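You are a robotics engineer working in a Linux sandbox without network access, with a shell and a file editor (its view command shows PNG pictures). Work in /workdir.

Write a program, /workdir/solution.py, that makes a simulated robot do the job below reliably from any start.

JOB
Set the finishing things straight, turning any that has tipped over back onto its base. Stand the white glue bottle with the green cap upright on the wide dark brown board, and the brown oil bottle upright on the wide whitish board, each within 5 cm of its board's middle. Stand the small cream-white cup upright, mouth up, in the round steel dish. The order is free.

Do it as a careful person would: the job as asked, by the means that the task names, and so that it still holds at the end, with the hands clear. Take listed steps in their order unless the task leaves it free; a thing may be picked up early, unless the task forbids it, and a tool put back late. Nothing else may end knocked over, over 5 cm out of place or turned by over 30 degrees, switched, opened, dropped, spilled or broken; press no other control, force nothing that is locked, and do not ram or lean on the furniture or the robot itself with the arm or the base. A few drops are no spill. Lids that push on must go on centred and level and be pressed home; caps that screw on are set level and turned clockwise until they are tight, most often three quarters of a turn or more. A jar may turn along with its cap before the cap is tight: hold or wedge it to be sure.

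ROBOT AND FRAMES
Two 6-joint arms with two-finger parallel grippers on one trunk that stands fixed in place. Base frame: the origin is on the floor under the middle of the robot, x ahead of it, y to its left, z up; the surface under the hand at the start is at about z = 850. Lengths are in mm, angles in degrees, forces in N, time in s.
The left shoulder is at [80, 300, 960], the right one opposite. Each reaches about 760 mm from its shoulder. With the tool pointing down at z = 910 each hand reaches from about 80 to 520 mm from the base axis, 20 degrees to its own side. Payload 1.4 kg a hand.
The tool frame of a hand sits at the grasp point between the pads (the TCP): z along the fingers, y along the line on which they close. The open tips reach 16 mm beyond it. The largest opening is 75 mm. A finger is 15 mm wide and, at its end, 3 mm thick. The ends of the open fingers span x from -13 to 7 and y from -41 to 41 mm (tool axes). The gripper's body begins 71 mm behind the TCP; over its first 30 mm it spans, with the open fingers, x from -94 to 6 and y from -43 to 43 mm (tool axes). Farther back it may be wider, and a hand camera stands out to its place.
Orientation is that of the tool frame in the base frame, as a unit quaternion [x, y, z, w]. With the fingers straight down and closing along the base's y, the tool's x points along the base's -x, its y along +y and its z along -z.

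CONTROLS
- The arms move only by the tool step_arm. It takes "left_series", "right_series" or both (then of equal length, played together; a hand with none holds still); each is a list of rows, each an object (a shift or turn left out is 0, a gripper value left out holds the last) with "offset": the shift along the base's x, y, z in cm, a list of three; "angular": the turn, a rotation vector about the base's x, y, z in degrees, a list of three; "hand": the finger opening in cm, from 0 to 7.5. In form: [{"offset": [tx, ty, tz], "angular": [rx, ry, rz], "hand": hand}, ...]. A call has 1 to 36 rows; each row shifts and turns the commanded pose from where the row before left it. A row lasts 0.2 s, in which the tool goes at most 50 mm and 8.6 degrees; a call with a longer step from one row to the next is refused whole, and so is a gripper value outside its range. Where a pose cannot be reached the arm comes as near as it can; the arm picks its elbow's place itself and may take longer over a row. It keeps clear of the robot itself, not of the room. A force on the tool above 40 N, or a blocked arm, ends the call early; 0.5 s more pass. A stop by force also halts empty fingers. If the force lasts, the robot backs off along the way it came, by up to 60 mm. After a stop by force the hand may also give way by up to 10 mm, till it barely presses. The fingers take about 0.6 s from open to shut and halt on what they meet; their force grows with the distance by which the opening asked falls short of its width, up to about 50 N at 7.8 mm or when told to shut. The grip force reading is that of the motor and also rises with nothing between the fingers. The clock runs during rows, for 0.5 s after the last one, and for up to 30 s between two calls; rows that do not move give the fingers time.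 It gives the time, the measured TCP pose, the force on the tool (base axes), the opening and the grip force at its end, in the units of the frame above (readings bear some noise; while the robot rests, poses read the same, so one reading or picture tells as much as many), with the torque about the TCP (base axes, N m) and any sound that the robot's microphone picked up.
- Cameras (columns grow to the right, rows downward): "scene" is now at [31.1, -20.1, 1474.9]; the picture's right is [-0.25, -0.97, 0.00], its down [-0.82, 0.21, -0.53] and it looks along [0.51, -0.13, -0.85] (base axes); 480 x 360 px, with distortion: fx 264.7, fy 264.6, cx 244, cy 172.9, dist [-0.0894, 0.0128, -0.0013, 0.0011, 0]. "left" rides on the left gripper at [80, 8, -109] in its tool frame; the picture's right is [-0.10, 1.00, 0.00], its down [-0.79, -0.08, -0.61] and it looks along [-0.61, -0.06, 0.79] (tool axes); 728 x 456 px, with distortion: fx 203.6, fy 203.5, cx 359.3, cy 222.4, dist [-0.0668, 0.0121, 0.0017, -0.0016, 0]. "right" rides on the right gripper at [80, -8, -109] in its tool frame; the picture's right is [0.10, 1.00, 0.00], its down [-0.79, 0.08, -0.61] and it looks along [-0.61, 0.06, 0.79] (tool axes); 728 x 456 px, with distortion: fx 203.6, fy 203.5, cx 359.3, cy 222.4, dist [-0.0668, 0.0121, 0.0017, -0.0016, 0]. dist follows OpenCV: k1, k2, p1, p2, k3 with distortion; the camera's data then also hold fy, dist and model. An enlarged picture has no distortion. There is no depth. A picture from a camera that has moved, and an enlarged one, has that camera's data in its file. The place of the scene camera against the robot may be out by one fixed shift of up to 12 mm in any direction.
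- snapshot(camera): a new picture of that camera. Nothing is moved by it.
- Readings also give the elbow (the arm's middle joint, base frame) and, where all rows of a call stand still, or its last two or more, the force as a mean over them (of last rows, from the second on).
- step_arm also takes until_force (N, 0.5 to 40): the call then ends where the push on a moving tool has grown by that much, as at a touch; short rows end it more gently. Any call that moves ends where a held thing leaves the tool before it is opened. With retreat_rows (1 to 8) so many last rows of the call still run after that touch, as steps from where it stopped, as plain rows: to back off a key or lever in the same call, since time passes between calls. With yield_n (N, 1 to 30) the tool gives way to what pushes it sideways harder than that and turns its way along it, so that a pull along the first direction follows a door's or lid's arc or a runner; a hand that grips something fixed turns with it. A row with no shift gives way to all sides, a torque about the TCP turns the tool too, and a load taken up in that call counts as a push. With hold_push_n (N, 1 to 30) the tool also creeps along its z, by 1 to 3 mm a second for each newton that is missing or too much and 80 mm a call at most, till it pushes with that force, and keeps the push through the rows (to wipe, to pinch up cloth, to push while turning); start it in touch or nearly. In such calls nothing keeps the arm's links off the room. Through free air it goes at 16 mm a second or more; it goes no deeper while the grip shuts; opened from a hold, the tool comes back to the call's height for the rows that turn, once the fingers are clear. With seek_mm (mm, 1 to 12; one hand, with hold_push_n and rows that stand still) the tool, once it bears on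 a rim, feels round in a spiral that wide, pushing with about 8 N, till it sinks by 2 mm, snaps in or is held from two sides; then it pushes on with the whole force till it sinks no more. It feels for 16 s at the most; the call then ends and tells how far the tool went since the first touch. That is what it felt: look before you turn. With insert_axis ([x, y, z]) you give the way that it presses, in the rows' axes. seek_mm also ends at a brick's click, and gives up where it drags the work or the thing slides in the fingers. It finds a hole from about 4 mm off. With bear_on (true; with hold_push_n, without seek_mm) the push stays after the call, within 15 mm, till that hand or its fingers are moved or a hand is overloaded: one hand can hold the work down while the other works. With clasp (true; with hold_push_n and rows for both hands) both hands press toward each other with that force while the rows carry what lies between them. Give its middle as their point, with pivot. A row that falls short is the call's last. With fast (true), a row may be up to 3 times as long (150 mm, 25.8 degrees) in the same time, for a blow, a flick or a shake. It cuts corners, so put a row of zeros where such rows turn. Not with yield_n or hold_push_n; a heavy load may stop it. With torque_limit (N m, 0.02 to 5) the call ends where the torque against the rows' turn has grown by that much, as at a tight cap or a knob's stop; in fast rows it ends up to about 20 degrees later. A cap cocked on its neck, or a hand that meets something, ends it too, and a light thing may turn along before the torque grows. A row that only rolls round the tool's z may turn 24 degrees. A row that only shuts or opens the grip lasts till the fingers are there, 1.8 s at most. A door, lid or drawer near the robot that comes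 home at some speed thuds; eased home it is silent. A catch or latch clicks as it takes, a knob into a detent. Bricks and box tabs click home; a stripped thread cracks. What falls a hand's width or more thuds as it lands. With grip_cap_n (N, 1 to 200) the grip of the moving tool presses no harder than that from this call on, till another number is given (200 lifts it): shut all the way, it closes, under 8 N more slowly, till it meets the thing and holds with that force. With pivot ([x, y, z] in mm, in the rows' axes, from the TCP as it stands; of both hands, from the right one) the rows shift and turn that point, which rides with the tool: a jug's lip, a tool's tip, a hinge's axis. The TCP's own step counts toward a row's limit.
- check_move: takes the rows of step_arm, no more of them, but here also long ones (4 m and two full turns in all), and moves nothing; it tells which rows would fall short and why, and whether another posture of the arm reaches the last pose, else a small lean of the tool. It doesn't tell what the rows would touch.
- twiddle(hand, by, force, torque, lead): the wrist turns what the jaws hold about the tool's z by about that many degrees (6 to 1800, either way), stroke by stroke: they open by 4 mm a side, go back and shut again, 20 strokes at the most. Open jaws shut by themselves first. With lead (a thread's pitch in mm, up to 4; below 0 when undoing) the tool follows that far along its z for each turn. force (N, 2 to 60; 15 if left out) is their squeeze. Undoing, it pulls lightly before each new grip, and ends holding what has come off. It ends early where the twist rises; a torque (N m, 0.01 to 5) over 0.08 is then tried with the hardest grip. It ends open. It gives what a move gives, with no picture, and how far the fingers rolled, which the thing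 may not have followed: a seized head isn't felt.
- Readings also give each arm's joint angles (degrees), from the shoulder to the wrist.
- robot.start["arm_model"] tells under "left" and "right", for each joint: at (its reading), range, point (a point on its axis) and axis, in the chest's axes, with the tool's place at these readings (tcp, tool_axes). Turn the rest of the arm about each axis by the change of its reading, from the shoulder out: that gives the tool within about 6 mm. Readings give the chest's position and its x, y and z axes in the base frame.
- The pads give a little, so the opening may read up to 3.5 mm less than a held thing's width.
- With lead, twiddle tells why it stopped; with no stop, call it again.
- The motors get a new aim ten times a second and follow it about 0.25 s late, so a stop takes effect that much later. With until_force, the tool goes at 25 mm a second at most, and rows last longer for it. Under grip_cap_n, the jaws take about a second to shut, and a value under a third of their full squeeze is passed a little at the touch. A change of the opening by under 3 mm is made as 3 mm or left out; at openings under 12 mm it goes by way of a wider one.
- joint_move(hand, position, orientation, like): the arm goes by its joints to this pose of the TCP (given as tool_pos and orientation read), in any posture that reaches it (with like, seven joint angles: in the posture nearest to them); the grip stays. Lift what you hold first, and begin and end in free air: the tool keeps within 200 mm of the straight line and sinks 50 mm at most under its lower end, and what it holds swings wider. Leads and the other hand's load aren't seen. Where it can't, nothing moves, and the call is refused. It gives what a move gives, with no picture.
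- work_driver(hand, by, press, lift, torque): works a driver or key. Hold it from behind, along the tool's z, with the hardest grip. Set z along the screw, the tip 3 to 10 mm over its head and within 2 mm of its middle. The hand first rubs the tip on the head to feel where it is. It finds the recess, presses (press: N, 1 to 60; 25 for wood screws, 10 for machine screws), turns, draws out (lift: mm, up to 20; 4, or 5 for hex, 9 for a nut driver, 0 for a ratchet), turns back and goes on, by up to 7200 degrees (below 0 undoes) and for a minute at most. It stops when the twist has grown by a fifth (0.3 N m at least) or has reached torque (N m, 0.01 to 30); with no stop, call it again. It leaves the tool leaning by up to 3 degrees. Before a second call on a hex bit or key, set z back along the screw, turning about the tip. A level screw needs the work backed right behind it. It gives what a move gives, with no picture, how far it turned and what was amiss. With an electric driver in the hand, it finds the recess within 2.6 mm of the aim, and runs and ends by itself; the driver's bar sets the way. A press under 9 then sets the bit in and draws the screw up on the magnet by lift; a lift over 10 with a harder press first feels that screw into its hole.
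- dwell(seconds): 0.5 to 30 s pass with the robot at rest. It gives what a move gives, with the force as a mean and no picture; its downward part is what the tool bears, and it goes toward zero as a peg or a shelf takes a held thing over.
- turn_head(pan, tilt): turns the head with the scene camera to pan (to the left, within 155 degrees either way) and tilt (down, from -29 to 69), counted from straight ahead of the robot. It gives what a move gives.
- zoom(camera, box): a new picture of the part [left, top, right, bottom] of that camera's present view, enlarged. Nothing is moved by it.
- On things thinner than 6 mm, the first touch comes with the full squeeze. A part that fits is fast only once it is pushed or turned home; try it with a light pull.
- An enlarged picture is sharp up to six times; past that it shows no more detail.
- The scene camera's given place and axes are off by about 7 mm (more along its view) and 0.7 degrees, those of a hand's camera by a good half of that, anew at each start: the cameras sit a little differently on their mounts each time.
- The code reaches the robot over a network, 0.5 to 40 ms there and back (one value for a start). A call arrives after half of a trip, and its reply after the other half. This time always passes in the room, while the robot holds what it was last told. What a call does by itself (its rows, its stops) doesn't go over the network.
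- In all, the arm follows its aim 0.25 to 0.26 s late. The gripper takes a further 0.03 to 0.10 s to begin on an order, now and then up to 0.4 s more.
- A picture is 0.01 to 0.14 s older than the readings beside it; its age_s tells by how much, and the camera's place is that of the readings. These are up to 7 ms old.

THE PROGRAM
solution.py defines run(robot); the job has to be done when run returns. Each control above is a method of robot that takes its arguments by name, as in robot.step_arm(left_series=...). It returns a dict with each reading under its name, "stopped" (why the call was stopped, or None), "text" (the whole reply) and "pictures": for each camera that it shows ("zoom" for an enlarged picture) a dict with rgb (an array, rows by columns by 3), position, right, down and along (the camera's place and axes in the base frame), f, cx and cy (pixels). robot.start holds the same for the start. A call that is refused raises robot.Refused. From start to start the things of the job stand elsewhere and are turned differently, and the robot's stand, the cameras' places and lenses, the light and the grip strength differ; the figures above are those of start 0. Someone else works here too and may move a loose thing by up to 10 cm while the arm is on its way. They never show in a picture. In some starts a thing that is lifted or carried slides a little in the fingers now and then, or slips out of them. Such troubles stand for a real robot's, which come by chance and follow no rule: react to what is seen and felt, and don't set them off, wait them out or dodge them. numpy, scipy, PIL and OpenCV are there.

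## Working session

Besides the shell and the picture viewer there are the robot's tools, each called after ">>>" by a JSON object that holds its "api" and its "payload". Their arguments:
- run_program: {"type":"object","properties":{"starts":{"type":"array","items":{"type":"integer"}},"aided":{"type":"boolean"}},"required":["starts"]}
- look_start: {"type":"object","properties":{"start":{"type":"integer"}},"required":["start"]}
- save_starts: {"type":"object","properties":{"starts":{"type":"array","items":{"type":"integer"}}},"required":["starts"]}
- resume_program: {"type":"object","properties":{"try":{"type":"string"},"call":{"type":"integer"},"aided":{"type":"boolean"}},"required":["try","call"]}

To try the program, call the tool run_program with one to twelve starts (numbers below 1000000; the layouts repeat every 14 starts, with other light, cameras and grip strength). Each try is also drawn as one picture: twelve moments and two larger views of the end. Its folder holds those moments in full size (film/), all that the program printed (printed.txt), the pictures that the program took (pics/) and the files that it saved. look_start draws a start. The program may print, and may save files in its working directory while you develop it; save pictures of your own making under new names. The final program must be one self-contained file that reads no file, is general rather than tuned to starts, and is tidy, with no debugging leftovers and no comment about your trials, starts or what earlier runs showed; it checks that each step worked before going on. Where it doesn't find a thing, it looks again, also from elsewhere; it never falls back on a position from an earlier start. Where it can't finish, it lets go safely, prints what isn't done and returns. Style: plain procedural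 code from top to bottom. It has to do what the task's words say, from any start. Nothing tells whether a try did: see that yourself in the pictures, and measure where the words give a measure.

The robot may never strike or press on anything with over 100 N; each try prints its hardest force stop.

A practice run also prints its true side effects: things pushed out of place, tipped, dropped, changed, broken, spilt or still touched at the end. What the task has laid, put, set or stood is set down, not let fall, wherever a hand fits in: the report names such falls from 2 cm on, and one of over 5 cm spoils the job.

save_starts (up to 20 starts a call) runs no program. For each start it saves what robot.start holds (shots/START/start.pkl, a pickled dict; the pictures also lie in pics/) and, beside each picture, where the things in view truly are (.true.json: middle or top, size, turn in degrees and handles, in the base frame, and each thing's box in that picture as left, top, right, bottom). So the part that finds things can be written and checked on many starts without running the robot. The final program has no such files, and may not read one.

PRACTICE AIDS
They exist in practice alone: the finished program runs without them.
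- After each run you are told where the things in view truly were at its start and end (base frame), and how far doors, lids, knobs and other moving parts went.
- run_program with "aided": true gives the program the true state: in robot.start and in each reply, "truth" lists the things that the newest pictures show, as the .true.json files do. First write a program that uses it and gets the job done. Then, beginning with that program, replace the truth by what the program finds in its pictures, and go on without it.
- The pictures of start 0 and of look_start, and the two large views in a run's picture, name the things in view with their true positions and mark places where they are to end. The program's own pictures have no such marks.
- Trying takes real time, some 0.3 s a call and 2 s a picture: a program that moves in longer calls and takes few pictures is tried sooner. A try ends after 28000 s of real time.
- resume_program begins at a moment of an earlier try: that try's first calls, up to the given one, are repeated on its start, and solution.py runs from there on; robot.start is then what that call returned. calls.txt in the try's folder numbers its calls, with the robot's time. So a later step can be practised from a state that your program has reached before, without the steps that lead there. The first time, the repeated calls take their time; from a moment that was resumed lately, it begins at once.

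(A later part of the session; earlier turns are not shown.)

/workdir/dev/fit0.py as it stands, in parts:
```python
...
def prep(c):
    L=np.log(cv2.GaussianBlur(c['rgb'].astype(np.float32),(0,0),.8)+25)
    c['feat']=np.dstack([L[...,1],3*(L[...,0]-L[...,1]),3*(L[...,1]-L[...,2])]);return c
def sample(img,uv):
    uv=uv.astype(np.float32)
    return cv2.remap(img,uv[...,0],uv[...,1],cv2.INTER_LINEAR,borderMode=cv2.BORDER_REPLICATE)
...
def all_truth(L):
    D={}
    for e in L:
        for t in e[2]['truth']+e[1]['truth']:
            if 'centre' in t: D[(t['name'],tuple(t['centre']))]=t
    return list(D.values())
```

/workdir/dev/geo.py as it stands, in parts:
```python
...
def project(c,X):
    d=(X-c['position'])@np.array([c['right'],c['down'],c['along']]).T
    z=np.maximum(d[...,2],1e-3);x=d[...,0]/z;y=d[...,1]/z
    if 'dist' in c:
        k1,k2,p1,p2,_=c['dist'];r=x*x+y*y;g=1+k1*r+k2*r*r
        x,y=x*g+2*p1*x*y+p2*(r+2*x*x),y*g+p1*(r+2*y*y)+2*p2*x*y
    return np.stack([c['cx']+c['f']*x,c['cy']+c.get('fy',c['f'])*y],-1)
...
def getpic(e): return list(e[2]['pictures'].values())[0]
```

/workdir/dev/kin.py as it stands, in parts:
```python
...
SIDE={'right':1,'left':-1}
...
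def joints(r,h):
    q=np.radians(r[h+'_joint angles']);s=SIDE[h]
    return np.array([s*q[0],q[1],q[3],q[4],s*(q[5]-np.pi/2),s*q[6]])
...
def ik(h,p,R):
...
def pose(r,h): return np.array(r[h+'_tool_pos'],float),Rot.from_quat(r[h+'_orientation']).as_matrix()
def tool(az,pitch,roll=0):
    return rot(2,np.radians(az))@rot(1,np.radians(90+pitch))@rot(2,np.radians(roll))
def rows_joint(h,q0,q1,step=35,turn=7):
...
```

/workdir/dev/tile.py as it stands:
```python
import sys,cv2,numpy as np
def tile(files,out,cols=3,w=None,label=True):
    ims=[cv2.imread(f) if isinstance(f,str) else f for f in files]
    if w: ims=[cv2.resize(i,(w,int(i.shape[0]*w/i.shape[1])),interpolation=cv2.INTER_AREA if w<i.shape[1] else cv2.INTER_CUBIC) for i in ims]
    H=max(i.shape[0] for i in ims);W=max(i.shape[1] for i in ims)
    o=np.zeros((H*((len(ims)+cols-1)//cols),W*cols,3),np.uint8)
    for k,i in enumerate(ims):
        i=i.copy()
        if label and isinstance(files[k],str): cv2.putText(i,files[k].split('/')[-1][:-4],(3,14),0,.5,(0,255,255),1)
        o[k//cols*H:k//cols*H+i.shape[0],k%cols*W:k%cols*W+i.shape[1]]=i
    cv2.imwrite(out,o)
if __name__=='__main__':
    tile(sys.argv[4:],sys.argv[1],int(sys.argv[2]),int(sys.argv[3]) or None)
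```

View /workdir/dev/t.png

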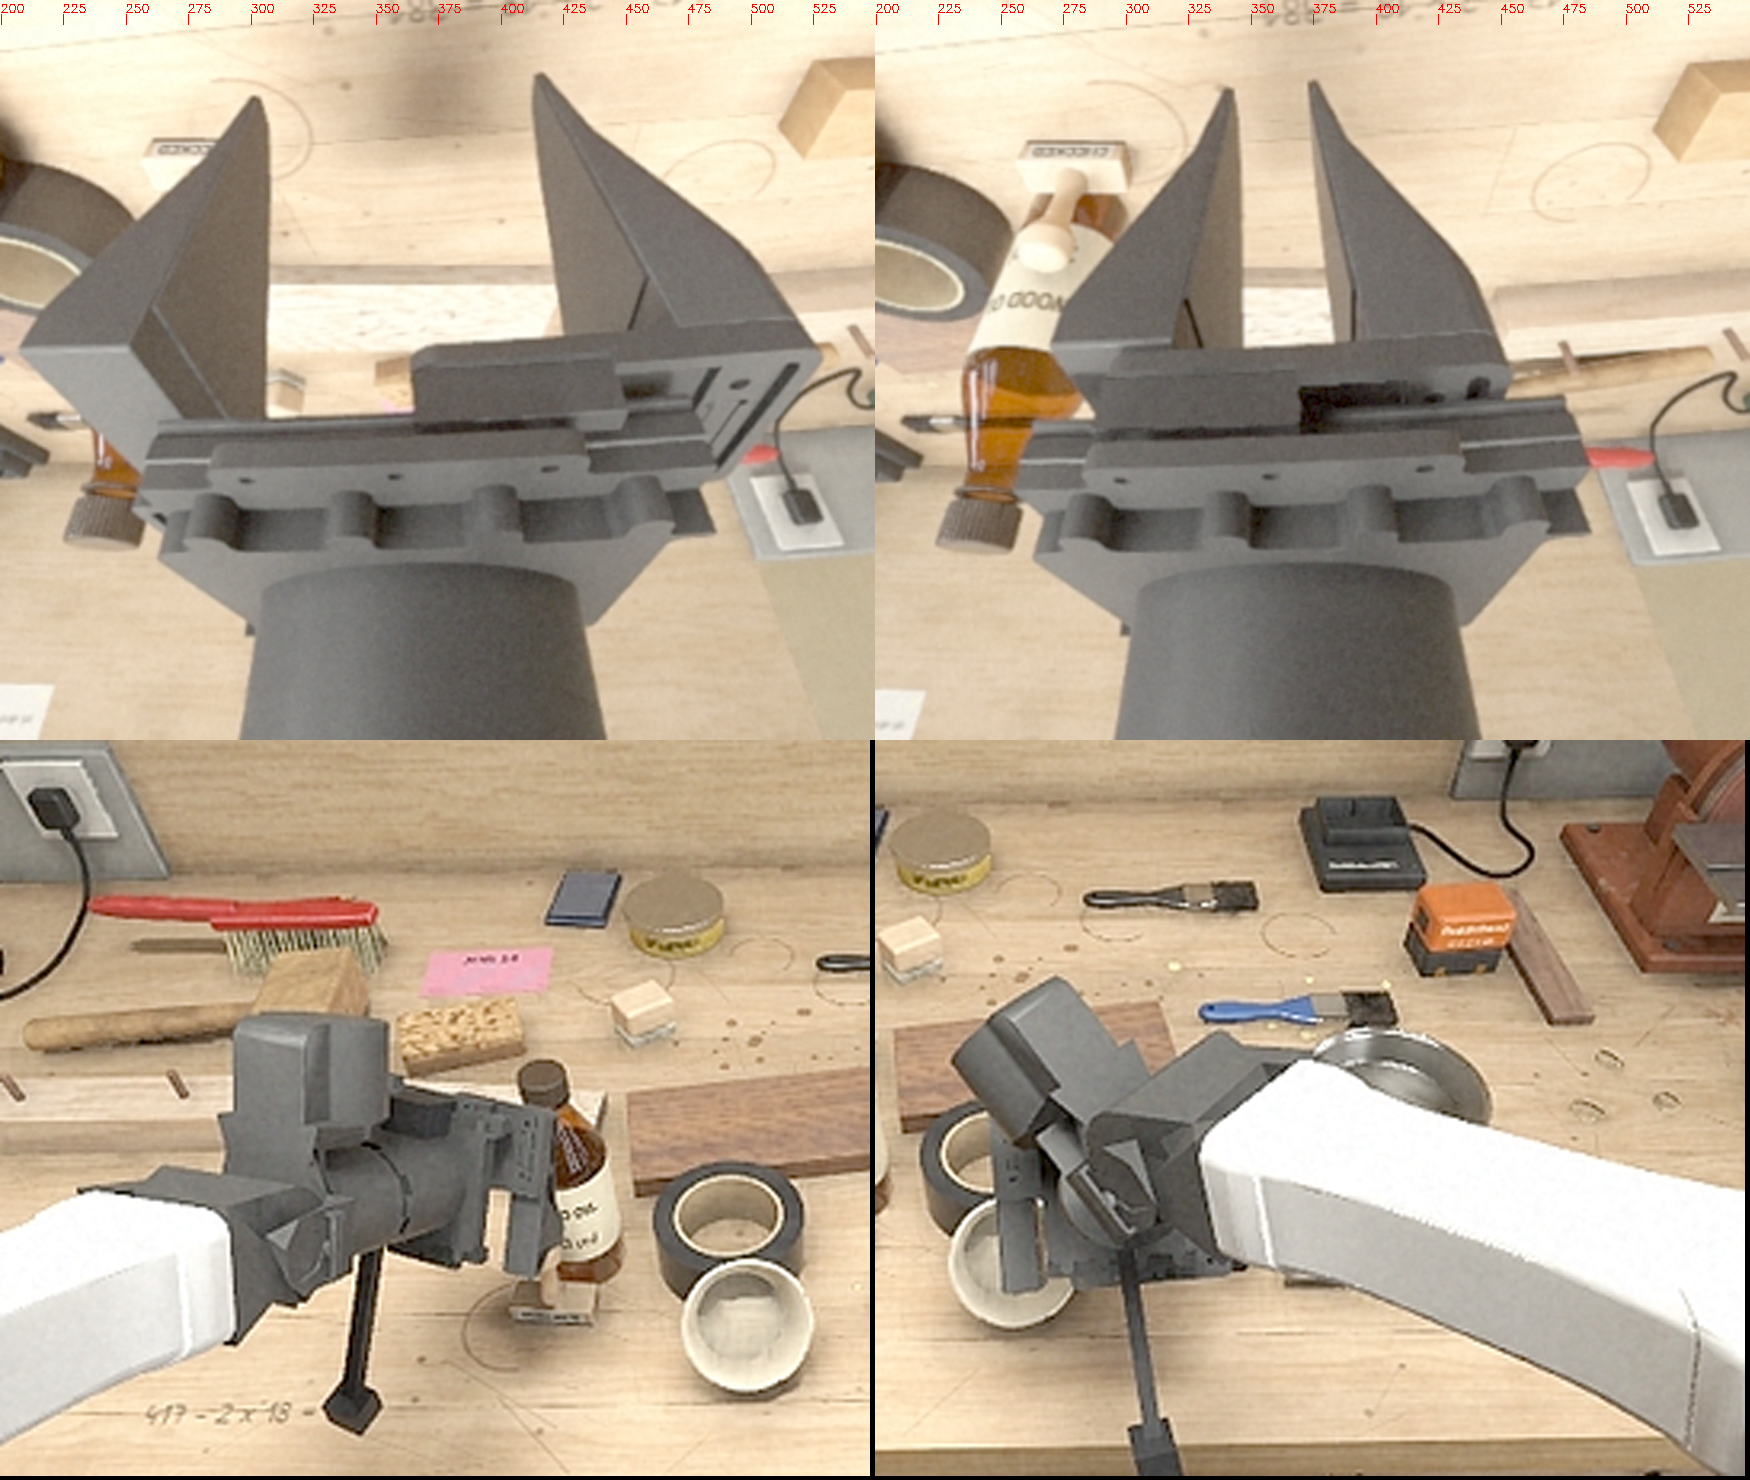

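```bash
cd /workdir; cat > dev/t6.py <<'E'
import sys;sys.path.insert(0,'dev')
from fit0 import *
from kin import *
L=pickle.load(open('runs/003_start3/log.pkl','rb'));E={e[0]:e for e in L}
c=getpic(E['a2']);p,R=pose(E['a2'][1],'left')
px=lambda a:np.array([200+(a[0]+.5)/2.5-.5,160+(a[1]+.5)/2.5-.5])
for n,s,a,b in[('tip',-1,(256,96),(355,88)),('outer',-1,(20,348),(175,345)),('inner near',-1,(132,346),(297,343)),('pad',-1,(157,306),(310,300)),('tip',1,(541,73),(438,80)),('outer',1,(808,320),(618,330)),('bend',1,(750,255),(590,265)),('bend2',1,(592,130),(470,140))]:
    r=least_squares(lambda X:np.r_[project(c,p+R@X)-px(a),project(c,p+R@(X-[0,s*27.5,0]))-px(b)],[0,s*40,-20]);print(n,r.x.round(1),r.fun.round(1))
for s,a in[(-1,(268,120)),(-1,(270,170)),(-1,(268,300)),(-1,(265,418)),(1,(533,90)),(1,(537,170)),(1,(565,335))]:
    r=least_squares(lambda X:project(c,p+R@[X[0],s*37.5,X[1]])-px(a),[0,-20]);print(s,a,r.x.round(1))
# tips across starts
for s in [0,1,2,3,4,5,6,7,8,9,10,12,14,15]:
    d=pickle.load(open(f'shots/{s}/start.pkl','rb'));o=[]
    for h in ['left']:
        c=d['pictures'][h];p,R=pose(d,h);g=c['rgb'].astype(float).mean(2);tips=[]
        for sg in(-1,1):
            u,v=project(c,p+R@[5,sg*39,16]).astype(int);w=g[v-20:v+20,u-15:u+15];m=w<(w.min()+np.median(w))/2
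            n,lab=cv2.connectedComponents(m.astype(np.uint8));k=np.bincount(lab[-1][lab[-1]>0]).argmax();ys,xs=np.nonzero(lab==k);t=ys.min()
            tips.append([xs[ys<=t+1].mean()+u-15,t+v-20])
        r=least_squares(lambda X:np.r_[project(c,p+R@(X+[0,-39,0]))-tips[0],project(c,p+R@(X+[0,39,0]))-tips[1]],[0,0,16]);print(s,h,np.round(tips,1).tolist(),r.x.round(1),r.fun.round(1))
E
python3 dev/t6.py
```

```text
tip [ 12.2 -38.3  10.3] [ 0.   0.1 -0.  -0.1]
outer [ 11.1 -62.5 -65. ] [ 0.   0.4 -0.  -0.4]
inner near [ 10.5 -42.6 -65. ] [ 0.   0.8 -0.  -0.7]
pad [  9.8 -41.8 -56.5] [ 0.   0.3 -0.  -0.3]
tip [12.3 39.2 10.2] [-0.  -0.2  0.   0.2]
outer [ 14.2  60.2 -69.1] [-0.1 -1.   0.1  1. ]
bend [ 10.4  61.1 -53.8] [-0.  -0.5  0.   0.5]
bend2 [ 11.7  44.7 -16.8] [ 0.   0.2 -0.  -0.2]
-1 (268, 120) [ 3.4 11.7]
-1 (270, 170) [-7.   1.7]
-1 (268, 300) [-27.8 -27.5]
-1 (265, 418) [-43.1 -51.6]
1 (533, 90) [ 6.7 10.8]
1 (537, 170) [-12.6  -0.3]
1 (565, 335) [-32.3 -39.9]
0 left [[309.2, 210.0], [414.8, 201.0]] [-0.8  1.4 15.5] [-0.  -0.2  0.   0.1]
1 left [[304.8, 204.0], [415.1, 194.0]] [ 6.2  0.6 12.6] [-0.  -0.3  0.   0.3]
2 left [[299.8, 203.0], [409.5, 193.0]] [ 7.1 -2.9 13.8] [-0.  -0.4  0.   0.4]
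3 left [[301.5, 199.0], [416.0, 189.0]] [12.   0.3 10.1] [-0.  -0.1  0.   0.1]
4 left [[308.9, 203.0], [424.6, 193.0]] [9.7 5.8 7.6] [-0.  -0.2  0.   0.2]
5 left [[305.0, 201.0], [412.0, 191.0]] [ 6.1 -0.5 17.8] [-0.  -0.5  0.   0.5]
6 left [[305.0, 205.0], [416.5, 195.0]] [ 6.3  1.1 11.1] [-0.  -0.4  0.   0.4]
7 left [[301.5, 202.0], [418.5, 193.0]] [11.5  1.   6.7] [ 0.   0.4 -0.  -0.4]
8 left [[302.0, 201.0], [412.0, 192.0]] [ 7.7 -1.3 14.2] [ 0.   0.1 -0.  -0.1]
9 left [[302.5, 199.0], [415.5, 189.0]] [11.3  0.9 11.9] [-0.  -0.2  0.   0.2]
10 left [[305.2, 205.0], [408.6, 195.0]] [ 0.9 -2.3 20.4] [-0.1 -0.7  0.1  0.7]
12 left [[305.5, 203.0], [417.1, 193.0]] [ 7.8  1.9 11.7] [-0.  -0.4  0.   0.4]
14 left [[298.2, 198.0], [412.1, 188.0]] [12.3 -2.1 11.2] [-0.  -0.1  0.   0.1]
15 left [[304.8, 204.0], [414.3, 195.0]] [ 5.8  0.4 13.3] [ 0.   0.1 -0.  -0.1]
```

```bash
cd /workdir; cat > dev/exp2.py <<'E'
import pickle,cv2
def project(c,X):
    d=(X-c['position'])@np.array([c['right'],c['down'],c['along']]).T
    z=np.maximum(d[...,2],1e-3);x=d[...,0]/z;y=d[...,1]/z
    k1,k2,p1,p2,_=c['dist'];r=x*x+y*y;g=1+k1*r+k2*r*r
    return np.stack([c['cx']+c['f']*x*g,c['cy']+c['f']*y*g],-1)
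def run(robot):
    log=[]; S={'r':robot.start}; cmd={h:joints(robot.start,h) for h in SIDE}
    def go(h,p,R,tag=''):
        q=ik(h,np.array(p,float),R)
        rows=rows_joint(h,cmd[h],q); cmd[h]=q
        S['r']=robot.step_arm(**{h+'_series':rows})
    def snap(c,tag):
        r=robot.snapshot(camera=c); log.append((tag,{k:v for k,v in S['r'].items() if k!='pictures'},r)); return r['pictures'][c]
    def zoom(c,X,tag):
        uv=project(c,np.array(X,float));a=np.maximum(uv.min(0),0);b=np.minimum(uv.max(0),[480,360])
        r=robot.zoom(camera='scene',box=[*map(float,a),*map(float,b)]); log.append((tag,{k:v for k,v in S['r'].items() if k!='pictures'},r))
    for h in SIDE:
        p,R=pose(S['r'],h); go(h,p+[0,0,100],R,'up')
        go(h,[240,-500*SIDE[h],1010],tool(-48*SIDE[h],70),'park')
    area=lambda y0,y1:[[x,y,z] for x in(330,800) for y in (y0,y1) for z in (850,930)]
    for pan,tilt in[(-22,56),(22,56),(0,34),(0,50)]:
        S['r']=robot.turn_head(pan=pan,tilt=tilt)
        c=snap('scene',f'scene{pan}_{tilt}')
        zoom(c,area(-400,30),f'R{pan}_{tilt}');zoom(c,area(-30,400),f'L{pan}_{tilt}')
    zoom(c,area(-480,480),'wide')
    pickle.dump(log,open('log.pkl','wb'))
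E
cat dev/kin.py dev/exp2.py > solution.py
```

```text
(no output)
```

>>> {"api": "run_program", "payload": {"starts": [14,15,16,20,24], "aided": true}}

```text
start 14: the program ran to its end; ended at 12 s after 21 calls; force stops 0; side effects: none; picture: runs/004_start14/film.png
truly, at the start (base frame, mm): glue bottle middle [347.0, -272.0, 880.0], turned -17.0 degrees; walnut board middle [714.0, -91.0, 861.0], turned 179.0 degrees; oil bottle middle [514.0, 105.0, 944.0], turned -90.0 degrees; ash board middle [596.0, 229.0, 860.0], turned -5.0 degrees; oil dish middle [423.0, -23.0, 891.0], turned -85.0 degrees; lid middle [323.0, -348.0, 880.0], turned -17.0 degrees; steel parts dish middle [513.0, -377.0, 871.0], turned 128.0 degrees; tape measure middle [450.0, -160.0, 883.0], turned -90.0 degrees; rubber stamp middle [465.0, 120.0, 889.0], turned -96.0 degrees; lid middle [514.0, 105.0, 1033.0], turned -90.0 degrees; oak rail middle [450.0, 570.0, 865.0], turned -90.0 degrees; wood shaving middle [590.0, -500.0, 852.0], turned -128.0 degrees; duct tape middle [517.0, -10.0, 874.0], turned -90.0 degrees; right dowel middle [670.0, 460.0, 898.0], slid to 0.0 (shut 0.0, open 14.0); glue brush middle [720.0, -280.0, 857.0], turned -90.0 degrees; wood shaving middle [600.0, -570.0, 853.0], turned 8.0 degrees
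truly, at the end (base frame, mm): glue bottle middle [347.0, -272.0, 880.0], turned -17.0 degrees; walnut board middle [714.0, -91.0, 861.0], turned 179.0 degrees; oil bottle middle [514.0, 105.0, 944.0], turned -90.0 degrees; ash board middle [596.0, 229.0, 860.0], turned -5.0 degrees; oil dish middle [423.0, -23.0, 891.0], turned -85.0 degrees; spare dish top [513.0, -377.0, 864.0], turned 128.0 degrees; lid middle [323.0, -348.0, 880.0], turned -17.0 degrees; oak rail middle [450.0, 570.0, 865.0], turned -90.0 degrees; ash offcut middle [365.0, 690.0, 862.0], turned -60.0 degrees; walnut offcut middle [430.0, 720.0, 862.0], turned -90.0 degrees; steel parts dish middle [513.0, -377.0, 871.0], turned 128.0 degrees; vice jaw middle [310.0, -850.0, 920.0], slid to 0.0 (shut 0.0, open 80.0); vice screw bar middle [235.0, -850.0, 896.0], turned to 0.0 degrees (shut 0.0, open 200.0); wood shaving middle [590.0, -500.0, 852.0], turned -128.0 degrees; wood shaving middle [600.0, -570.0, 853.0], turned 8.0 degrees; oak stick middle [570.0, -680.0, 862.0], turned 0.0 degrees
truly, parts that move: right dowel slides from 0 (shut) to 14 (open) mm: 0 at the start, 0 to 0 on the way, 0 at the end; middle bench drawer slides from 0 (shut) to 360 (open) mm: 0 at the start, 0 to 0 on the way, 0 at the end; right bench drawer slides from 0 (shut) to 360 (open) mm: 0 at the start, 0 to 0 on the way, 0 at the end; left bench drawer slides from 0 (shut) to 360 (open) mm: 0 at the start, 0 to 0 on the way, 0 at the end; vice jaw slides from 0 (shut) to 80 (open) mm: 0 at the start, 0 to 0 on the way, 0 at the end; vice screw bar turns from 0 (shut) to 200 (open) degrees: 0 at the start, 0 to 0 on the way, 0 at the end

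start 15: the program ran to its end; ended at 12 s after 21 calls; force stops 0; side effects: none; picture: runs/004_start15/film.png
truly, at the start (base frame, mm): glue bottle middle [403.0, -228.0, 880.0], turned -10.0 degrees; walnut board middle [726.0, 75.0, 861.0], turned -98.0 degrees; oil bottle middle [564.0, 155.0, 944.0], turned -90.0 degrees; ash board middle [588.0, 295.0, 860.0], turned 167.0 degrees; oil dish middle [473.0, 27.0, 891.0], turned -85.0 degrees; spare dish top [563.0, -265.0, 864.0], turned 66.0 degrees; lid middle [389.0, -307.0, 880.0], turned -10.0 degrees; rubber stamp middle [515.0, 170.0, 889.0], turned -96.0 degrees; steel parts dish middle [563.0, -265.0, 871.0], turned 66.0 degrees; lid middle [564.0, 155.0, 1033.0], turned -90.0 degrees; tape measure middle [499.0, -106.0, 883.0], turned -94.0 degrees; duct tape middle [567.0, 40.0, 874.0], turned -90.0 degrees; oak rail middle [500.0, 620.0, 865.0], turned -90.0 degrees; middle bench drawer middle [579.0, 75.0, 695.0], slid to 0.0 (shut 0.0, open 360.0); right dowel middle [720.0, 510.0, 898.0], slid to 0.0 (shut 0.0, open 14.0); right bench drawer middle [579.0, -515.0, 695.0], slid to 0.0 (shut 0.0, open 360.0)
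truly, at the end (base frame, mm): glue bottle middle [403.0, -228.0, 880.0], turned -10.0 degrees; walnut board middle [726.0, 75.0, 861.0], turned -98.0 degrees; oil bottle middle [564.0, 155.0, 944.0], turned -90.0 degrees; ash board middle [588.0, 295.0, 860.0], turned 167.0 degrees; oil dish middle [473.0, 27.0, 891.0], turned -85.0 degrees; spare dish top [563.0, -265.0, 864.0], turned 66.0 degrees; lid middle [389.0, -307.0, 880.0], turned -10.0 degrees; oak rail middle [500.0, 620.0, 865.0], turned -90.0 degrees; vice screw bar middle [285.0, -800.0, 896.0], turned to 0.0 degrees (shut 0.0, open 200.0); vice jaw middle [360.0, -800.0, 920.0], slid to 0.0 (shut 0.0, open 80.0); walnut offcut middle [480.0, 770.0, 862.0], turned -90.0 degrees; steel parts dish middle [563.0, -265.0, 871.0], turned 66.0 degrees; oak stick middle [620.0, -630.0, 862.0], turned 0.0 degrees; wood shaving middle [640.0, -450.0, 852.0], turned -128.0 degrees; rubber stamp middle [515.0, 170.0, 889.0], turned -96.0 degrees; wood shaving middle [650.0, -520.0, 853.0], turned 8.0 degrees
truly, parts that move: middle bench drawer slides from 0 (shut) to 360 (open) mm: 0 at the start, 0 to 0 on the way, 0 at the end; right dowel slides from 0 (shut) to 14 (open) mm: 0 at the start, 0 to 0 on the way, 0 at the end; right bench drawer slides from 0 (shut) to 360 (open) mm: 0 at the start, 0 to 0 on the way, 0 at the end; vice screw bar turns from 0 (shut) to 200 (open) degrees: 0 at the start, 0 to 0 on the way, 0 at the end; vice jaw slides from 0 (shut) to 80 (open) mm: 0 at the start, 0 to 0 on the way, 0 at the end

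start 16: the program ran to its end; ended at 12 s after 21 calls; force stops 0; side effects: none; picture: runs/004_start16/film.png
truly, at the start (base frame, mm): glue bottle middle [491.0, -253.0, 879.0], turned -1.0 degrees; walnut board middle [769.0, -6.0, 861.0], turned -17.0 degrees; oil bottle middle [564.0, 155.0, 944.0], turned -90.0 degrees; ash board middle [695.0, 219.0, 860.0], turned 88.0 degrees; oil dish middle [473.0, 27.0, 891.0], turned -85.0 degrees; spare dish top [633.0, -257.0, 864.0], turned -79.0 degrees; lid middle [488.0, -332.0, 878.0], turned -1.0 degrees; rubber stamp middle [515.0, 170.0, 889.0], turned -96.0 degrees; tape measure middle [500.0, -110.0, 883.0], turned -90.0 degrees; steel parts dish middle [633.0, -257.0, 871.0], turned -79.0 degrees; lid middle [564.0, 155.0, 1033.0], turned -90.0 degrees; duct tape middle [567.0, 40.0, 874.0], turned -90.0 degrees; oak rail middle [500.0, 620.0, 865.0], turned -90.0 degrees; right bench drawer middle [579.0, -515.0, 695.0], slid to 0.0 (shut 0.0, open 360.0); middle bench drawer middle [579.0, 75.0, 695.0], slid to 0.0 (shut 0.0, open 360.0); glue brush middle [770.0, -230.0, 857.0], turned -90.0 degrees
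truly, at the end (base frame, mm): glue bottle middle [491.0, -253.0, 879.0], turned -1.0 degrees; walnut board middle [769.0, -6.0, 861.0], turned -17.0 degrees; oil bottle middle [564.0, 155.0, 944.0], turned -90.0 degrees; ash board middle [695.0, 219.0, 860.0], turned 88.0 degrees; oil dish middle [473.0, 27.0, 891.0], turned -85.0 degrees; spare dish top [633.0, -257.0, 864.0], turned -79.0 degrees; oak rail middle [500.0, 620.0, 865.0], turned -90.0 degrees; vice jaw middle [360.0, -800.0, 920.0], slid to 0.0 (shut 0.0, open 80.0); ash offcut middle [415.0, 740.0, 862.0], turned -60.0 degrees; lid middle [488.0, -332.0, 878.0], turned -1.0 degrees; walnut offcut middle [480.0, 770.0, 862.0], turned -90.0 degrees; oak stick middle [620.0, -630.0, 862.0], turned 0.0 degrees; wood shaving middle [640.0, -450.0, 852.0], turned -128.0 degrees; wood shaving middle [650.0, -520.0, 853.0], turned 8.0 degrees
truly, parts that move: right bench drawer slides from 0 (shut) to 360 (open) mm: 0 at the start, 0 to 0 on the way, 0 at the end; middle bench drawer slides from 0 (shut) to 360 (open) mm: 0 at the start, 0 to 0 on the way, 0 at the end; right dowel slides from 0 (shut) to 14 (open) mm: 0 at the start, 0 to 0 on the way, 0 at the end; vice jaw slides from 0 (shut) to 80 (open) mm: 0 at the start, 0 to 0 on the way, 0 at the end

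start 20: the program ran to its end; ended at 12 s after 21 calls; force stops 0; side effects: none; picture: runs/004_start20/film.png
truly, at the start (base frame, mm): glue bottle middle [541.0, -303.0, 879.0], turned -1.0 degrees; walnut board middle [757.0, -33.0, 861.0], turned -83.0 degrees; oil bottle middle [614.0, 105.0, 944.0], turned -90.0 degrees; ash board middle [687.0, 249.0, 860.0], turned -14.0 degrees; oil dish middle [523.0, -23.0, 891.0], turned -85.0 degrees; spare dish top [690.0, -296.0, 864.0], turned -23.0 degrees; rubber stamp middle [565.0, 120.0, 889.0], turned -96.0 degrees; lid middle [538.0, -382.0, 878.0], turned -1.0 degrees; oak rail middle [550.0, 570.0, 865.0], turned -90.0 degrees; lid middle [614.0, 105.0, 1033.0], turned -90.0 degrees; vice jaw middle [410.0, -850.0, 920.0], slid to 0.0 (shut 0.0, open 80.0); right bench drawer middle [629.0, -565.0, 695.0], slid to 0.0 (shut 0.0, open 360.0); oak stick middle [670.0, -680.0, 862.0], turned 0.0 degrees; wood shaving middle [700.0, -570.0, 853.0], turned 8.0 degrees; duct tape middle [617.0, -10.0, 874.0], turned -90.0 degrees; ash offcut middle [465.0, 690.0, 862.0], turned -60.0 degrees
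truly, at the end (base frame, mm): glue bottle middle [541.0, -303.0, 879.0], turned -1.0 degrees; walnut board middle [757.0, -33.0, 861.0], turned -83.0 degrees; oil bottle middle [614.0, 105.0, 944.0], turned -90.0 degrees; ash board middle [687.0, 249.0, 860.0], turned -14.0 degrees; oil dish middle [523.0, -23.0, 891.0], turned -85.0 degrees; spare dish top [690.0, -296.0, 864.0], turned -23.0 degrees; ash offcut middle [465.0, 690.0, 862.0], turned -60.0 degrees; lid middle [538.0, -382.0, 878.0], turned -1.0 degrees; oak rail middle [550.0, 570.0, 865.0], turned -90.0 degrees; walnut offcut middle [530.0, 720.0, 862.0], turned -90.0 degrees; vice jaw middle [410.0, -850.0, 920.0], slid to 0.0 (shut 0.0, open 80.0)
truly, parts that move: vice jaw slides from 0 (shut) to 80 (open) mm: 0 at the start, 0 to 0 on the way, 0 at the end; right bench drawer slides from 0 (shut) to 360 (open) mm: 0 at the start, 0 to 0 on the way, 0 at the end; right dowel slides from 0 (shut) to 14 (open) mm: 0 at the start, 0 to 0 on the way, 0 at the end; middle bench drawer slides from 0 (shut) to 360 (open) mm: 0 at the start, 0 to 0 on the way, 0 at the end; left bench drawer slides from 0 (shut) to 360 (open) mm: 0 at the start, 0 to 0 on the way, 0 at the end; vice screw bar turns from 0 (shut) to 200 (open) degrees: 0 at the start, 0 to 0 on the way, 0 at the end

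start 24: the program ran to its end; ended at 12 s after 21 calls; force stops 0; side effects: none; picture: runs/004_start24/film.png
truly, at the start (base frame, mm): glue bottle middle [441.0, -303.0, 879.0], turned -1.0 degrees; walnut board middle [725.0, -98.0, 861.0], turned -177.0 degrees; oil bottle middle [514.0, 105.0, 944.0], turned -90.0 degrees; ash board middle [560.0, 234.0, 860.0], turned 6.0 degrees; oil dish middle [423.0, -23.0, 891.0], turned -85.0 degrees; spare dish top [564.0, -344.0, 864.0], turned -158.0 degrees; rubber stamp middle [465.0, 120.0, 889.0], turned -96.0 degrees; lid middle [438.0, -382.0, 878.0], turned -1.0 degrees; lid middle [514.0, 105.0, 1033.0], turned -90.0 degrees; oak rail middle [450.0, 570.0, 865.0], turned -90.0 degrees; right bench drawer middle [529.0, -565.0, 695.0], slid to 0.0 (shut 0.0, open 360.0); oak stick middle [570.0, -680.0, 862.0], turned 0.0 degrees; right dowel middle [670.0, 460.0, 898.0], slid to 0.0 (shut 0.0, open 14.0); steel parts dish middle [564.0, -344.0, 871.0], turned -158.0 degrees; duct tape middle [517.0, -10.0, 874.0], turned -90.0 degrees; walnut stick middle [570.0, -755.0, 862.0], turned 5.0 degrees
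truly, at the end (base frame, mm): glue bottle middle [441.0, -303.0, 879.0], turned -1.0 degrees; walnut board middle [725.0, -98.0, 861.0], turned -177.0 degrees; oil bottle middle [514.0, 105.0, 944.0], turned -90.0 degrees; ash board middle [560.0, 234.0, 860.0], turned 6.0 degrees; oil dish middle [423.0, -23.0, 891.0], turned -85.0 degrees; spare dish top [564.0, -344.0, 864.0], turned -158.0 degrees; lid middle [438.0, -382.0, 878.0], turned -1.0 degrees; oak rail middle [450.0, 570.0, 865.0], turned -90.0 degrees; ash offcut middle [365.0, 690.0, 862.0], turned -60.0 degrees; walnut offcut middle [430.0, 720.0, 862.0], turned -90.0 degrees; vice screw bar middle [235.0, -850.0, 896.0], turned to 0.0 degrees (shut 0.0, open 200.0); vice jaw middle [310.0, -850.0, 920.0], slid to 0.0 (shut 0.0, open 80.0); wood shaving middle [590.0, -500.0, 852.0], turned -128.0 degrees; steel parts dish middle [564.0, -344.0, 871.0], turned -158.0 degrees; wood shaving middle [600.0, -570.0, 853.0], turned 8.0 degrees; oak stick middle [570.0, -680.0, 862.0], turned 0.0 degrees
truly, parts that move: right bench drawer slides from 0 (shut) to 360 (open) mm: 0 at the start, 0 to 0 on the way, 0 at the end; right dowel slides from 0 (shut) to 14 (open) mm: 0 at the start, 0 to 0 on the way, 0 at the end; middle bench drawer slides from 0 (shut) to 360 (open) mm: 0 at the start, 0 to 0 on the way, 0 at the end; left bench drawer slides from 0 (shut) to 360 (open) mm: 0 at the start, 0 to 0 on the way, 0 at the end; vice jaw slides from 0 (shut) to 80 (open) mm: 0 at the start, 0 to 0 on the way, 0 at the end; vice screw bar turns from 0 (shut) to 200 (open) degrees: 0 at the start, 0 to 0 on the way, 0 at the end
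```

```bash
cd /workdir; cat > dev/t7.py <<'E'
import sys,time;sys.path.insert(0,'dev')
from fit0 import *
from tile import tile
def rays(c,uv):
    return c['along']+(uv[...,:1]-c['cx'])/c['f']*c['right']+(uv[...,1:]-c['cy'])/c['f']*c['down']
def texture(c):
    L=np.log(c['rgb'].astype(np.float32)+25)
    return cv2.GaussianBlur(L,(0,0),1)-cv2.GaussianBlur(L,(0,0),5)
def relief(ref,others):
    h,w=ref['rgb'].shape[:2];uv=np.dstack(np.meshgrid(np.arange(w),np.arange(h))).astype(np.float32)
    d=rays(ref,uv);at=lambda z:ref['position']+d*((z-ref['position'][2])/d[...,2:])
    T=texture(ref);H=np.arange(-12,125,6.);cost=np.zeros((len(H),h,w),np.float32)
    for c in others:
        t=texture(c);flat=sample(t,project(c,at(850)))
        g=lambda a:np.uint8(np.clip(128+a.mean(2)*900,0,255))
        pts=cv2.goodFeaturesToTrack(g(T),600,.003,8)
        nxt,ok,_=cv2.calcOpticalFlowPyrLK(g(T),g(flat),pts,None,winSize=(15,15),maxLevel=2);ok=ok[:,0]>0
        Hm,inl=cv2.findHomography(pts[ok],nxt[ok],cv2.RANSAC,.5)
        uv2=cv2.perspectiveTransform(uv.reshape(-1,1,2),Hm).reshape(h,w,2)
        fix=project(c,ref['position']+rays(ref,uv2)*((850-ref['position'][2])/rays(ref,uv2)[...,2:]))-project(c,at(850))
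        print(inl.sum(),ok.sum(),np.abs(fix).mean((0,1)).round(1),end=' | ')
        for i,z in enumerate(H):
            q=project(c,at(850+z))+fix
            cost[i]+=cv2.GaussianBlur(np.abs(sample(t,q)-T).mean(2),(0,0),2)
    i=cost.argmin(0);best=cost.min(0);flat=cost[H<=6].min(0)
    near=np.abs(H[:,None,None]-H[i])>=18
    rival=np.where(near,cost,9).min(0)
    good=(H[i]>10)&(i<len(H)-1)&(flat>1.6*best+.01)&(rival>1.15*best)
    return H[i]*good,ref['position']+d*((850+H[i][...,None]-ref['position'][2])/d[...,2:])
ims=[]
for s in (14,15,20):
    L=pickle.load(open(f'runs/004_start{s}/log.pkl','rb'));E={e[0]:getpic(e) for e in L}
    for side in 'LR':
        t=time.time();Hh,X=relief(E[side+'0_50'],[E[side+k] for k in('-22_56','22_56','0_34')]);print(time.time()-t)
        im=E[side+'0_50']['rgb'][:,:,::-1].copy();col=cv2.applyColorMap(np.uint8(Hh*2),cv2.COLORMAP_TURBO);im[Hh>0]=col[Hh>0];ims.append(im)
tile(ims[0::2]+ims[1::2],'dev/t.png',3)
E
python3 dev/t7.py
```

```text
173 595 [0.5 1.6] | 216 598 [0.4 0.5] | 250 600 [1.2 1.7] | 0.7128281593322754
163 581 [0.4 1.3] | 145 580 [0.3 0.7] | 212 592 [0.5 1.4] | 0.6661834716796875
162 585 [2.5 2.4] | 182 584 [2.7 0.5] | 243 595 [1.4 4.2] | 0.6626231670379639
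176 565 [1.7 2.6] | 154 576 [1.8 0.8] | 207 593 [1.3 3.3] | 0.6555321216583252
168 563 [1.4 2.6] | 198 568 [1.  3.1] | 188 585 [1.9 1.5] | 0.6544854640960693
180 583 [1.1 2.1] | 130 538 [1.5 2.9] | 170 580 [2.5 2.5] | 0.6710119247436523
```

View /workdir/dev/t.png

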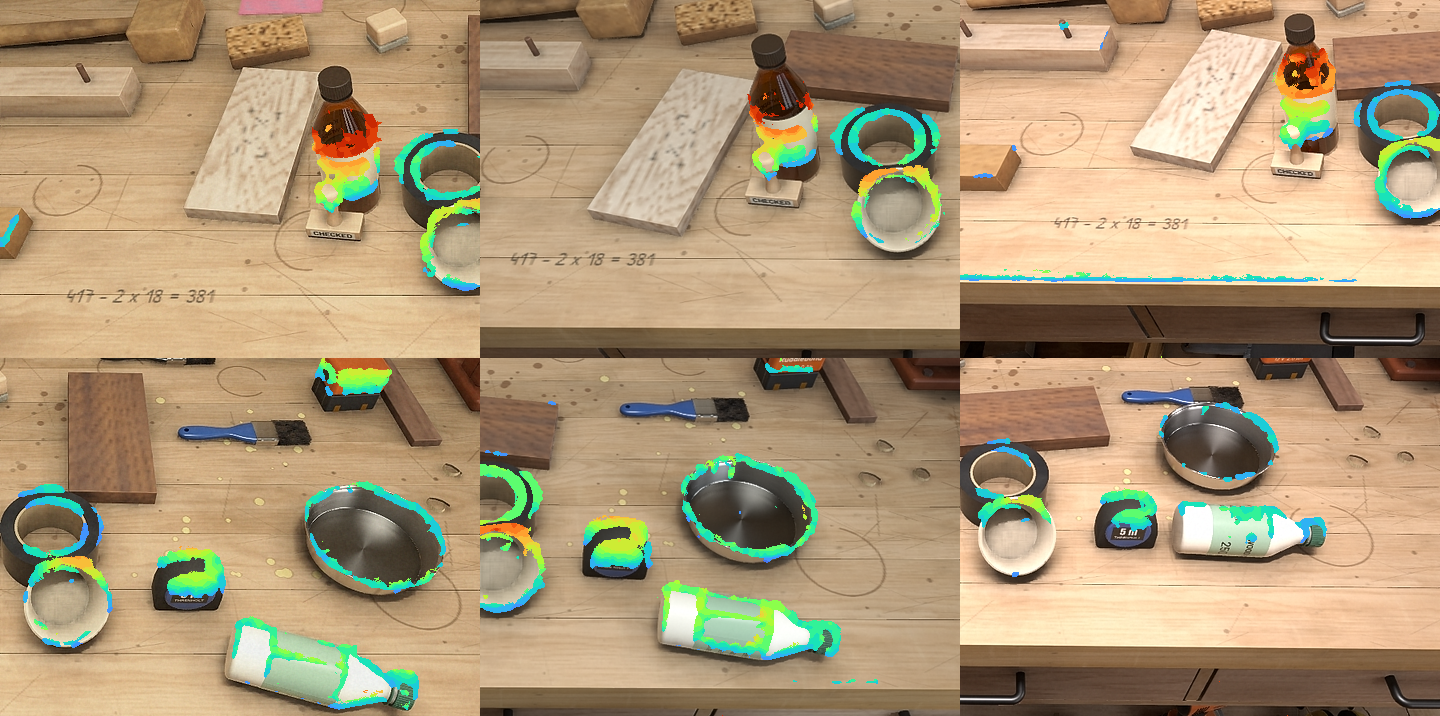

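```bash
cd /workdir; cat > dev/t7.py <<'E'
import sys,time;sys.path.insert(0,'dev')
from fit0 import *
from tile import tile
def rays(c,uv):
    return c['along']+(uv[...,:1]-c['cx'])/c['f']*c['right']+(uv[...,1:]-c['cy'])/c['f']*c['down']
def onplane(c,uv,z):
    d=rays(c,uv);return c['position']+d*((z-c['position'][2])/d[...,2:])
def texture(c):
    L=np.log(c['rgb'].astype(np.float32)+25).mean(2)
    return np.tanh((cv2.GaussianBlur(L,(0,0),1)-cv2.GaussianBlur(L,(0,0),4))/.08)
def relief(ref,others):
    h,w=ref['rgb'].shape[:2];uv=np.dstack(np.meshgrid(np.arange(w),np.arange(h))).astype(np.float32)
    F=cv2.GaussianBlur(prep(ref)['feat'],(0,0),3);D=F-np.median(F,(0,1))
    bare=cv2.erode(np.uint8((abs(D[...,0])<.3)&(np.hypot(D[...,1],D[...,2])<.15)),np.ones((13,13)),borderValue=0)
    T=texture(ref);H=np.arange(-12,125,6.);cost=np.zeros((len(H),h,w),np.float32)
    for c in others:
        t=texture(c);q=project(c,onplane(ref,uv,850));flat=sample(t,q)
        seen=(q>0).all(2)&(q<[w-1,h-1]).all(2)
        W=np.eye(3,dtype=np.float32)
        for blur in (9,3):
            cc,W=cv2.findTransformECC(flat,T,W,cv2.MOTION_HOMOGRAPHY,(3,30,1e-4),bare*seen,blur)
        uv2=cv2.perspectiveTransform(uv.reshape(-1,1,2),np.linalg.inv(W)).reshape(h,w,2)
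        fix=project(c,onplane(ref,uv2,850))-q
        print(round(cc,2),np.abs(fix).mean((0,1)).round(1),end=' | ')
        for i,z in enumerate(H):
            cost[i]+=cv2.GaussianBlur(seen*np.square(sample(t,project(c,onplane(ref,uv,850+z))+fix)-T),(0,0),2.5)
    i=cost.argmin(0);best=cost.min(0);flat=cost[H<=6].min(0)
    good=(H[i]>10)&(i<len(H)-1)&(flat>2*best+.02)
    good=cv2.erode(np.uint8(good),np.ones((5,5)))>0
    return H[i]*good,onplane(ref,uv,850+H[i][...,None]),bare
ims=[]
for s in (14,15,16,20,24):
    L=pickle.load(open(f'runs/004_start{s}/log.pkl','rb'));E={e[0]:getpic(e) for e in L};T={t['name']:t for t in all_truth(L)}
    for side in 'LR':
        t=time.time();Hh,X,bare=relief(E[side+'0_50'],[E[side+k] for k in('-22_56','22_56','0_34')]);print(round(time.time()-t,1),end=' ')
        for n,r in[('duct tape',50),('tape measure',30),('rubber stamp',15),('steel parts dish',85)]:
            m=(Hh>0)&(np.linalg.norm(X[...,:2]-T[n]['centre'][:2]-[-8,0],axis=2)<r)
            if m.sum()>20: print(n[:5],np.percentile(Hh[m],[50,90]),end=' ')
        print()
        im=E[side+'0_50']['rgb'][:,:,::-1].copy();im[bare==0]//=2;col=cv2.applyColorMap(np.uint8(Hh*2),cv2.COLORMAP_TURBO);im[Hh>0]=col[Hh>0];ims.append(im)
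ims=ims[:4]+ims[6:8]
tile(ims[0::2]+ims[1::2],'dev/t.png',3)
E
python3 dev/t7.py
```

```text
0.86 [0.3 1.5] | 0.86 [0.2 0.6] | 0.9 [1.  1.4] | 0.8 Traceback (most recent call last):
  File "/workdir/dev/t7.py", line 37, in <module>
    m=(Hh>0)&(np.linalg.norm(X[...,:2]-T[n]['centre'][:2]-[-8,0],axis=2)<r)
                                       ~^^^
KeyError: 'duct tape'
```

View /workdir/dev/t.png

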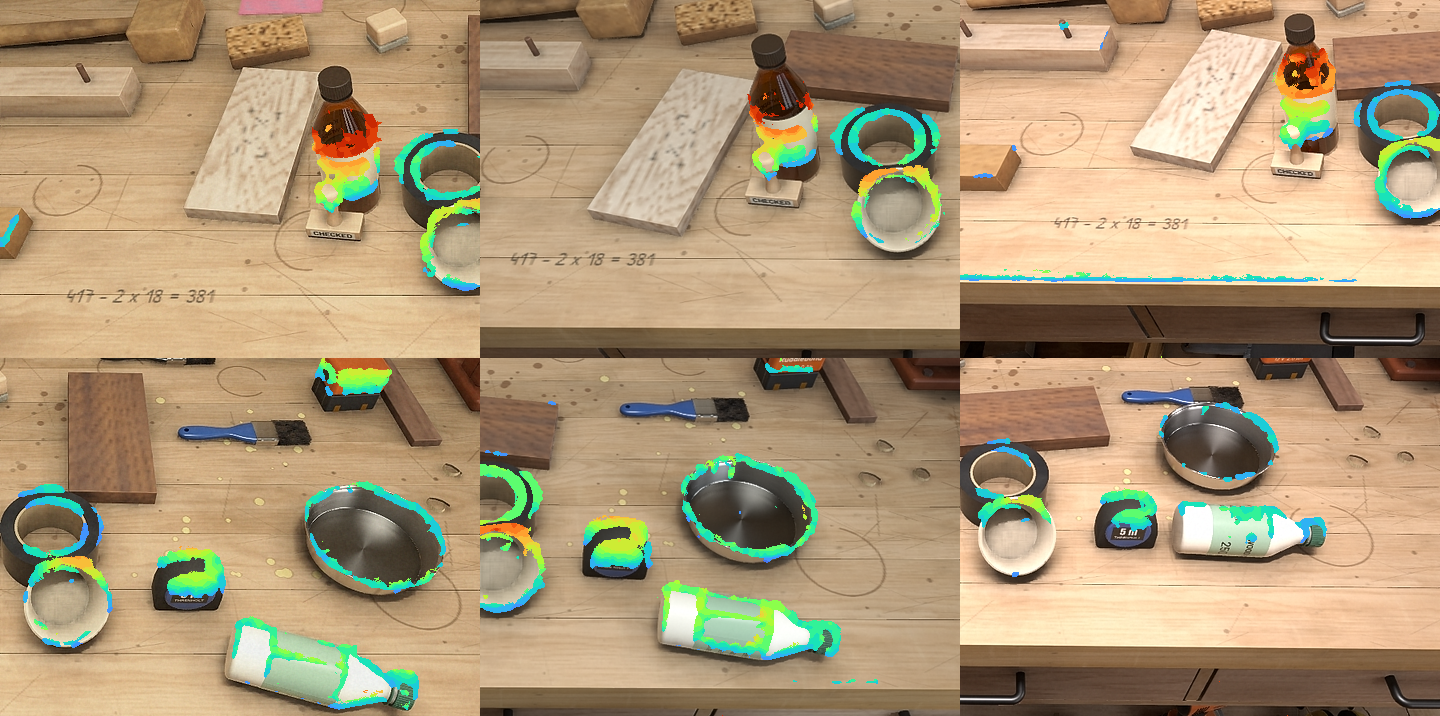

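```bash
cd /workdir; cat >> dev/fit0.py <<'E'
import json,glob
def layout_truth(s):
    D={}
    for f in glob.glob('shots/*/pics/*.true.json'):
        if int(f.split('/')[1])%14==s%14:
            for t in json.load(open(f))['things']:
                if 'centre' in t: D[(t['name'],tuple(t['centre']))]=t
    T={t['name']:t for t in D.values()};out=list(D.values());c=np.array(T['oil dish']['centre'])
    if 'tape measure' not in T: out.append(dict(name='tape measure',centre=list(c+[27,-137,-8]),size=[72,32,67],yaw=-90,tilt=0))
    if 'steel parts dish' not in T: out.append(dict(name='steel parts dish',centre=[690,-296,871],size=[150,146,42],yaw=0,tilt=0))
    return out
E
sed -i 's/all_truth(L)/layout_truth(s)/' dev/t7.py; rm dev/t.png; python3 dev/t7.py
```

```text
0.86 [0.3 1.5] | 0.86 [0.2 0.6] | 0.9 [1.  1.4] | 0.8 duct  [54. 66.] rubbe [72. 84.] 
0.88 [0.1 1.4] | 0.86 [0.2 0.5] | 0.89 [0.4 1.3] | 0.7 duct  [48. 66.] tape  [54. 72.] steel [42. 54.] 
0.89 [1.8 2.2] | 0.91 [2.2 0.4] | Traceback (most recent call last):
  File "/workdir/dev/t7.py", line 35, in <module>
    t=time.time();Hh,X,bare=relief(E[side+'0_50'],[E[side+k] for k in('-22_56','22_56','0_34')]);print(round(time.time()-t,1),end=' ')
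                            ~~~~~~^^^^^^^^^^^^^^^^^^^^^^^^^^^^^^^^^^^^^^^^^^^^^^^^^^^^^^^^^^^^^^
  File "/workdir/dev/t7.py", line 21, in relief
    cc,W=cv2.findTransformECC(flat,T,W,cv2.MOTION_HOMOGRAPHY,(3,30,1e-4),bare*seen,blur)
         ~~~~~~~~~~~~~~~~~~~~^^^^^^^^^^^^^^^^^^^^^^^^^^^^^^^^^^^^^^^^^^^^^^^^^^^^^^^^^^^
cv2.error: OpenCV(4.12.0) /io/opencv/modules/video/src/ecc.cpp:589: error: (-7:Iterations do not converge) The algorithm stopped before its convergence. The correlation is going to be minimized. Images may be uncorrelated or non-overlapped in function 'findTransformECC'
```

View /workdir/dev/t.png

```text
The path /workdir/dev/t.png does not exist. Please provide a valid path.
```

```bash
cd /workdir; sed -i 's/        W=np.eye(3,dtype=np.float32)/        W=np.eye(3,dtype=np.float32);W[:2,2]=cv2.phaseCorrelate(flat*bare*seen,T*bare*seen)[0]/' dev/t7.py; python3 dev/t7.py
```

```text
0.86 [0.3 1.5] | 0.86 [0.2 0.6] | 0.9 [1.  1.4] | 0.9 duct  [54. 66.] rubbe [72. 84.] 
0.88 [0.1 1.4] | 0.86 [0.2 0.5] | 0.89 [0.4 1.3] | 1.0 duct  [48. 66.] tape  [54. 72.] steel [42. 54.] 
0.89 [1.8 2.2] | 0.91 [2.2 0.4] | 0.94 [1.3 3.8] | 0.8 duct  [54. 66.] rubbe [78. 90.] Traceback (most recent call last):
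  File "/workdir/dev/t7.py", line 35, in <module>
    t=time.time();Hh,X,bare=relief(E[side+'0_50'],[E[side+k] for k in('-22_56','22_56','0_34')]);print(round(time.time()-t,1),end=' ')
                            ~~~~~~^^^^^^^^^^^^^^^^^^^^^^^^^^^^^^^^^^^^^^^^^^^^^^^^^^^^^^^^^^^^^^
  File "/workdir/dev/t7.py", line 21, in relief
    cc,W=cv2.findTransformECC(flat,T,W,cv2.MOTION_HOMOGRAPHY,(3,30,1e-4),bare*seen,blur)
         ~~~~~~~~~~~~~~~~~~~~^^^^^^^^^^^^^^^^^^^^^^^^^^^^^^^^^^^^^^^^^^^^^^^^^^^^^^^^^^^
cv2.error: OpenCV(4.12.0) /io/opencv/modules/video/src/ecc.cpp:589: error: (-7:Iterations do not converge) The algorithm stopped before its convergence. The correlation is going to be minimized. Images may be uncorrelated or non-overlapped in function 'findTransformECC'
```

View /workdir/dev/t.png

```text
The path /workdir/dev/t.png does not exist. Please provide a valid path.
```

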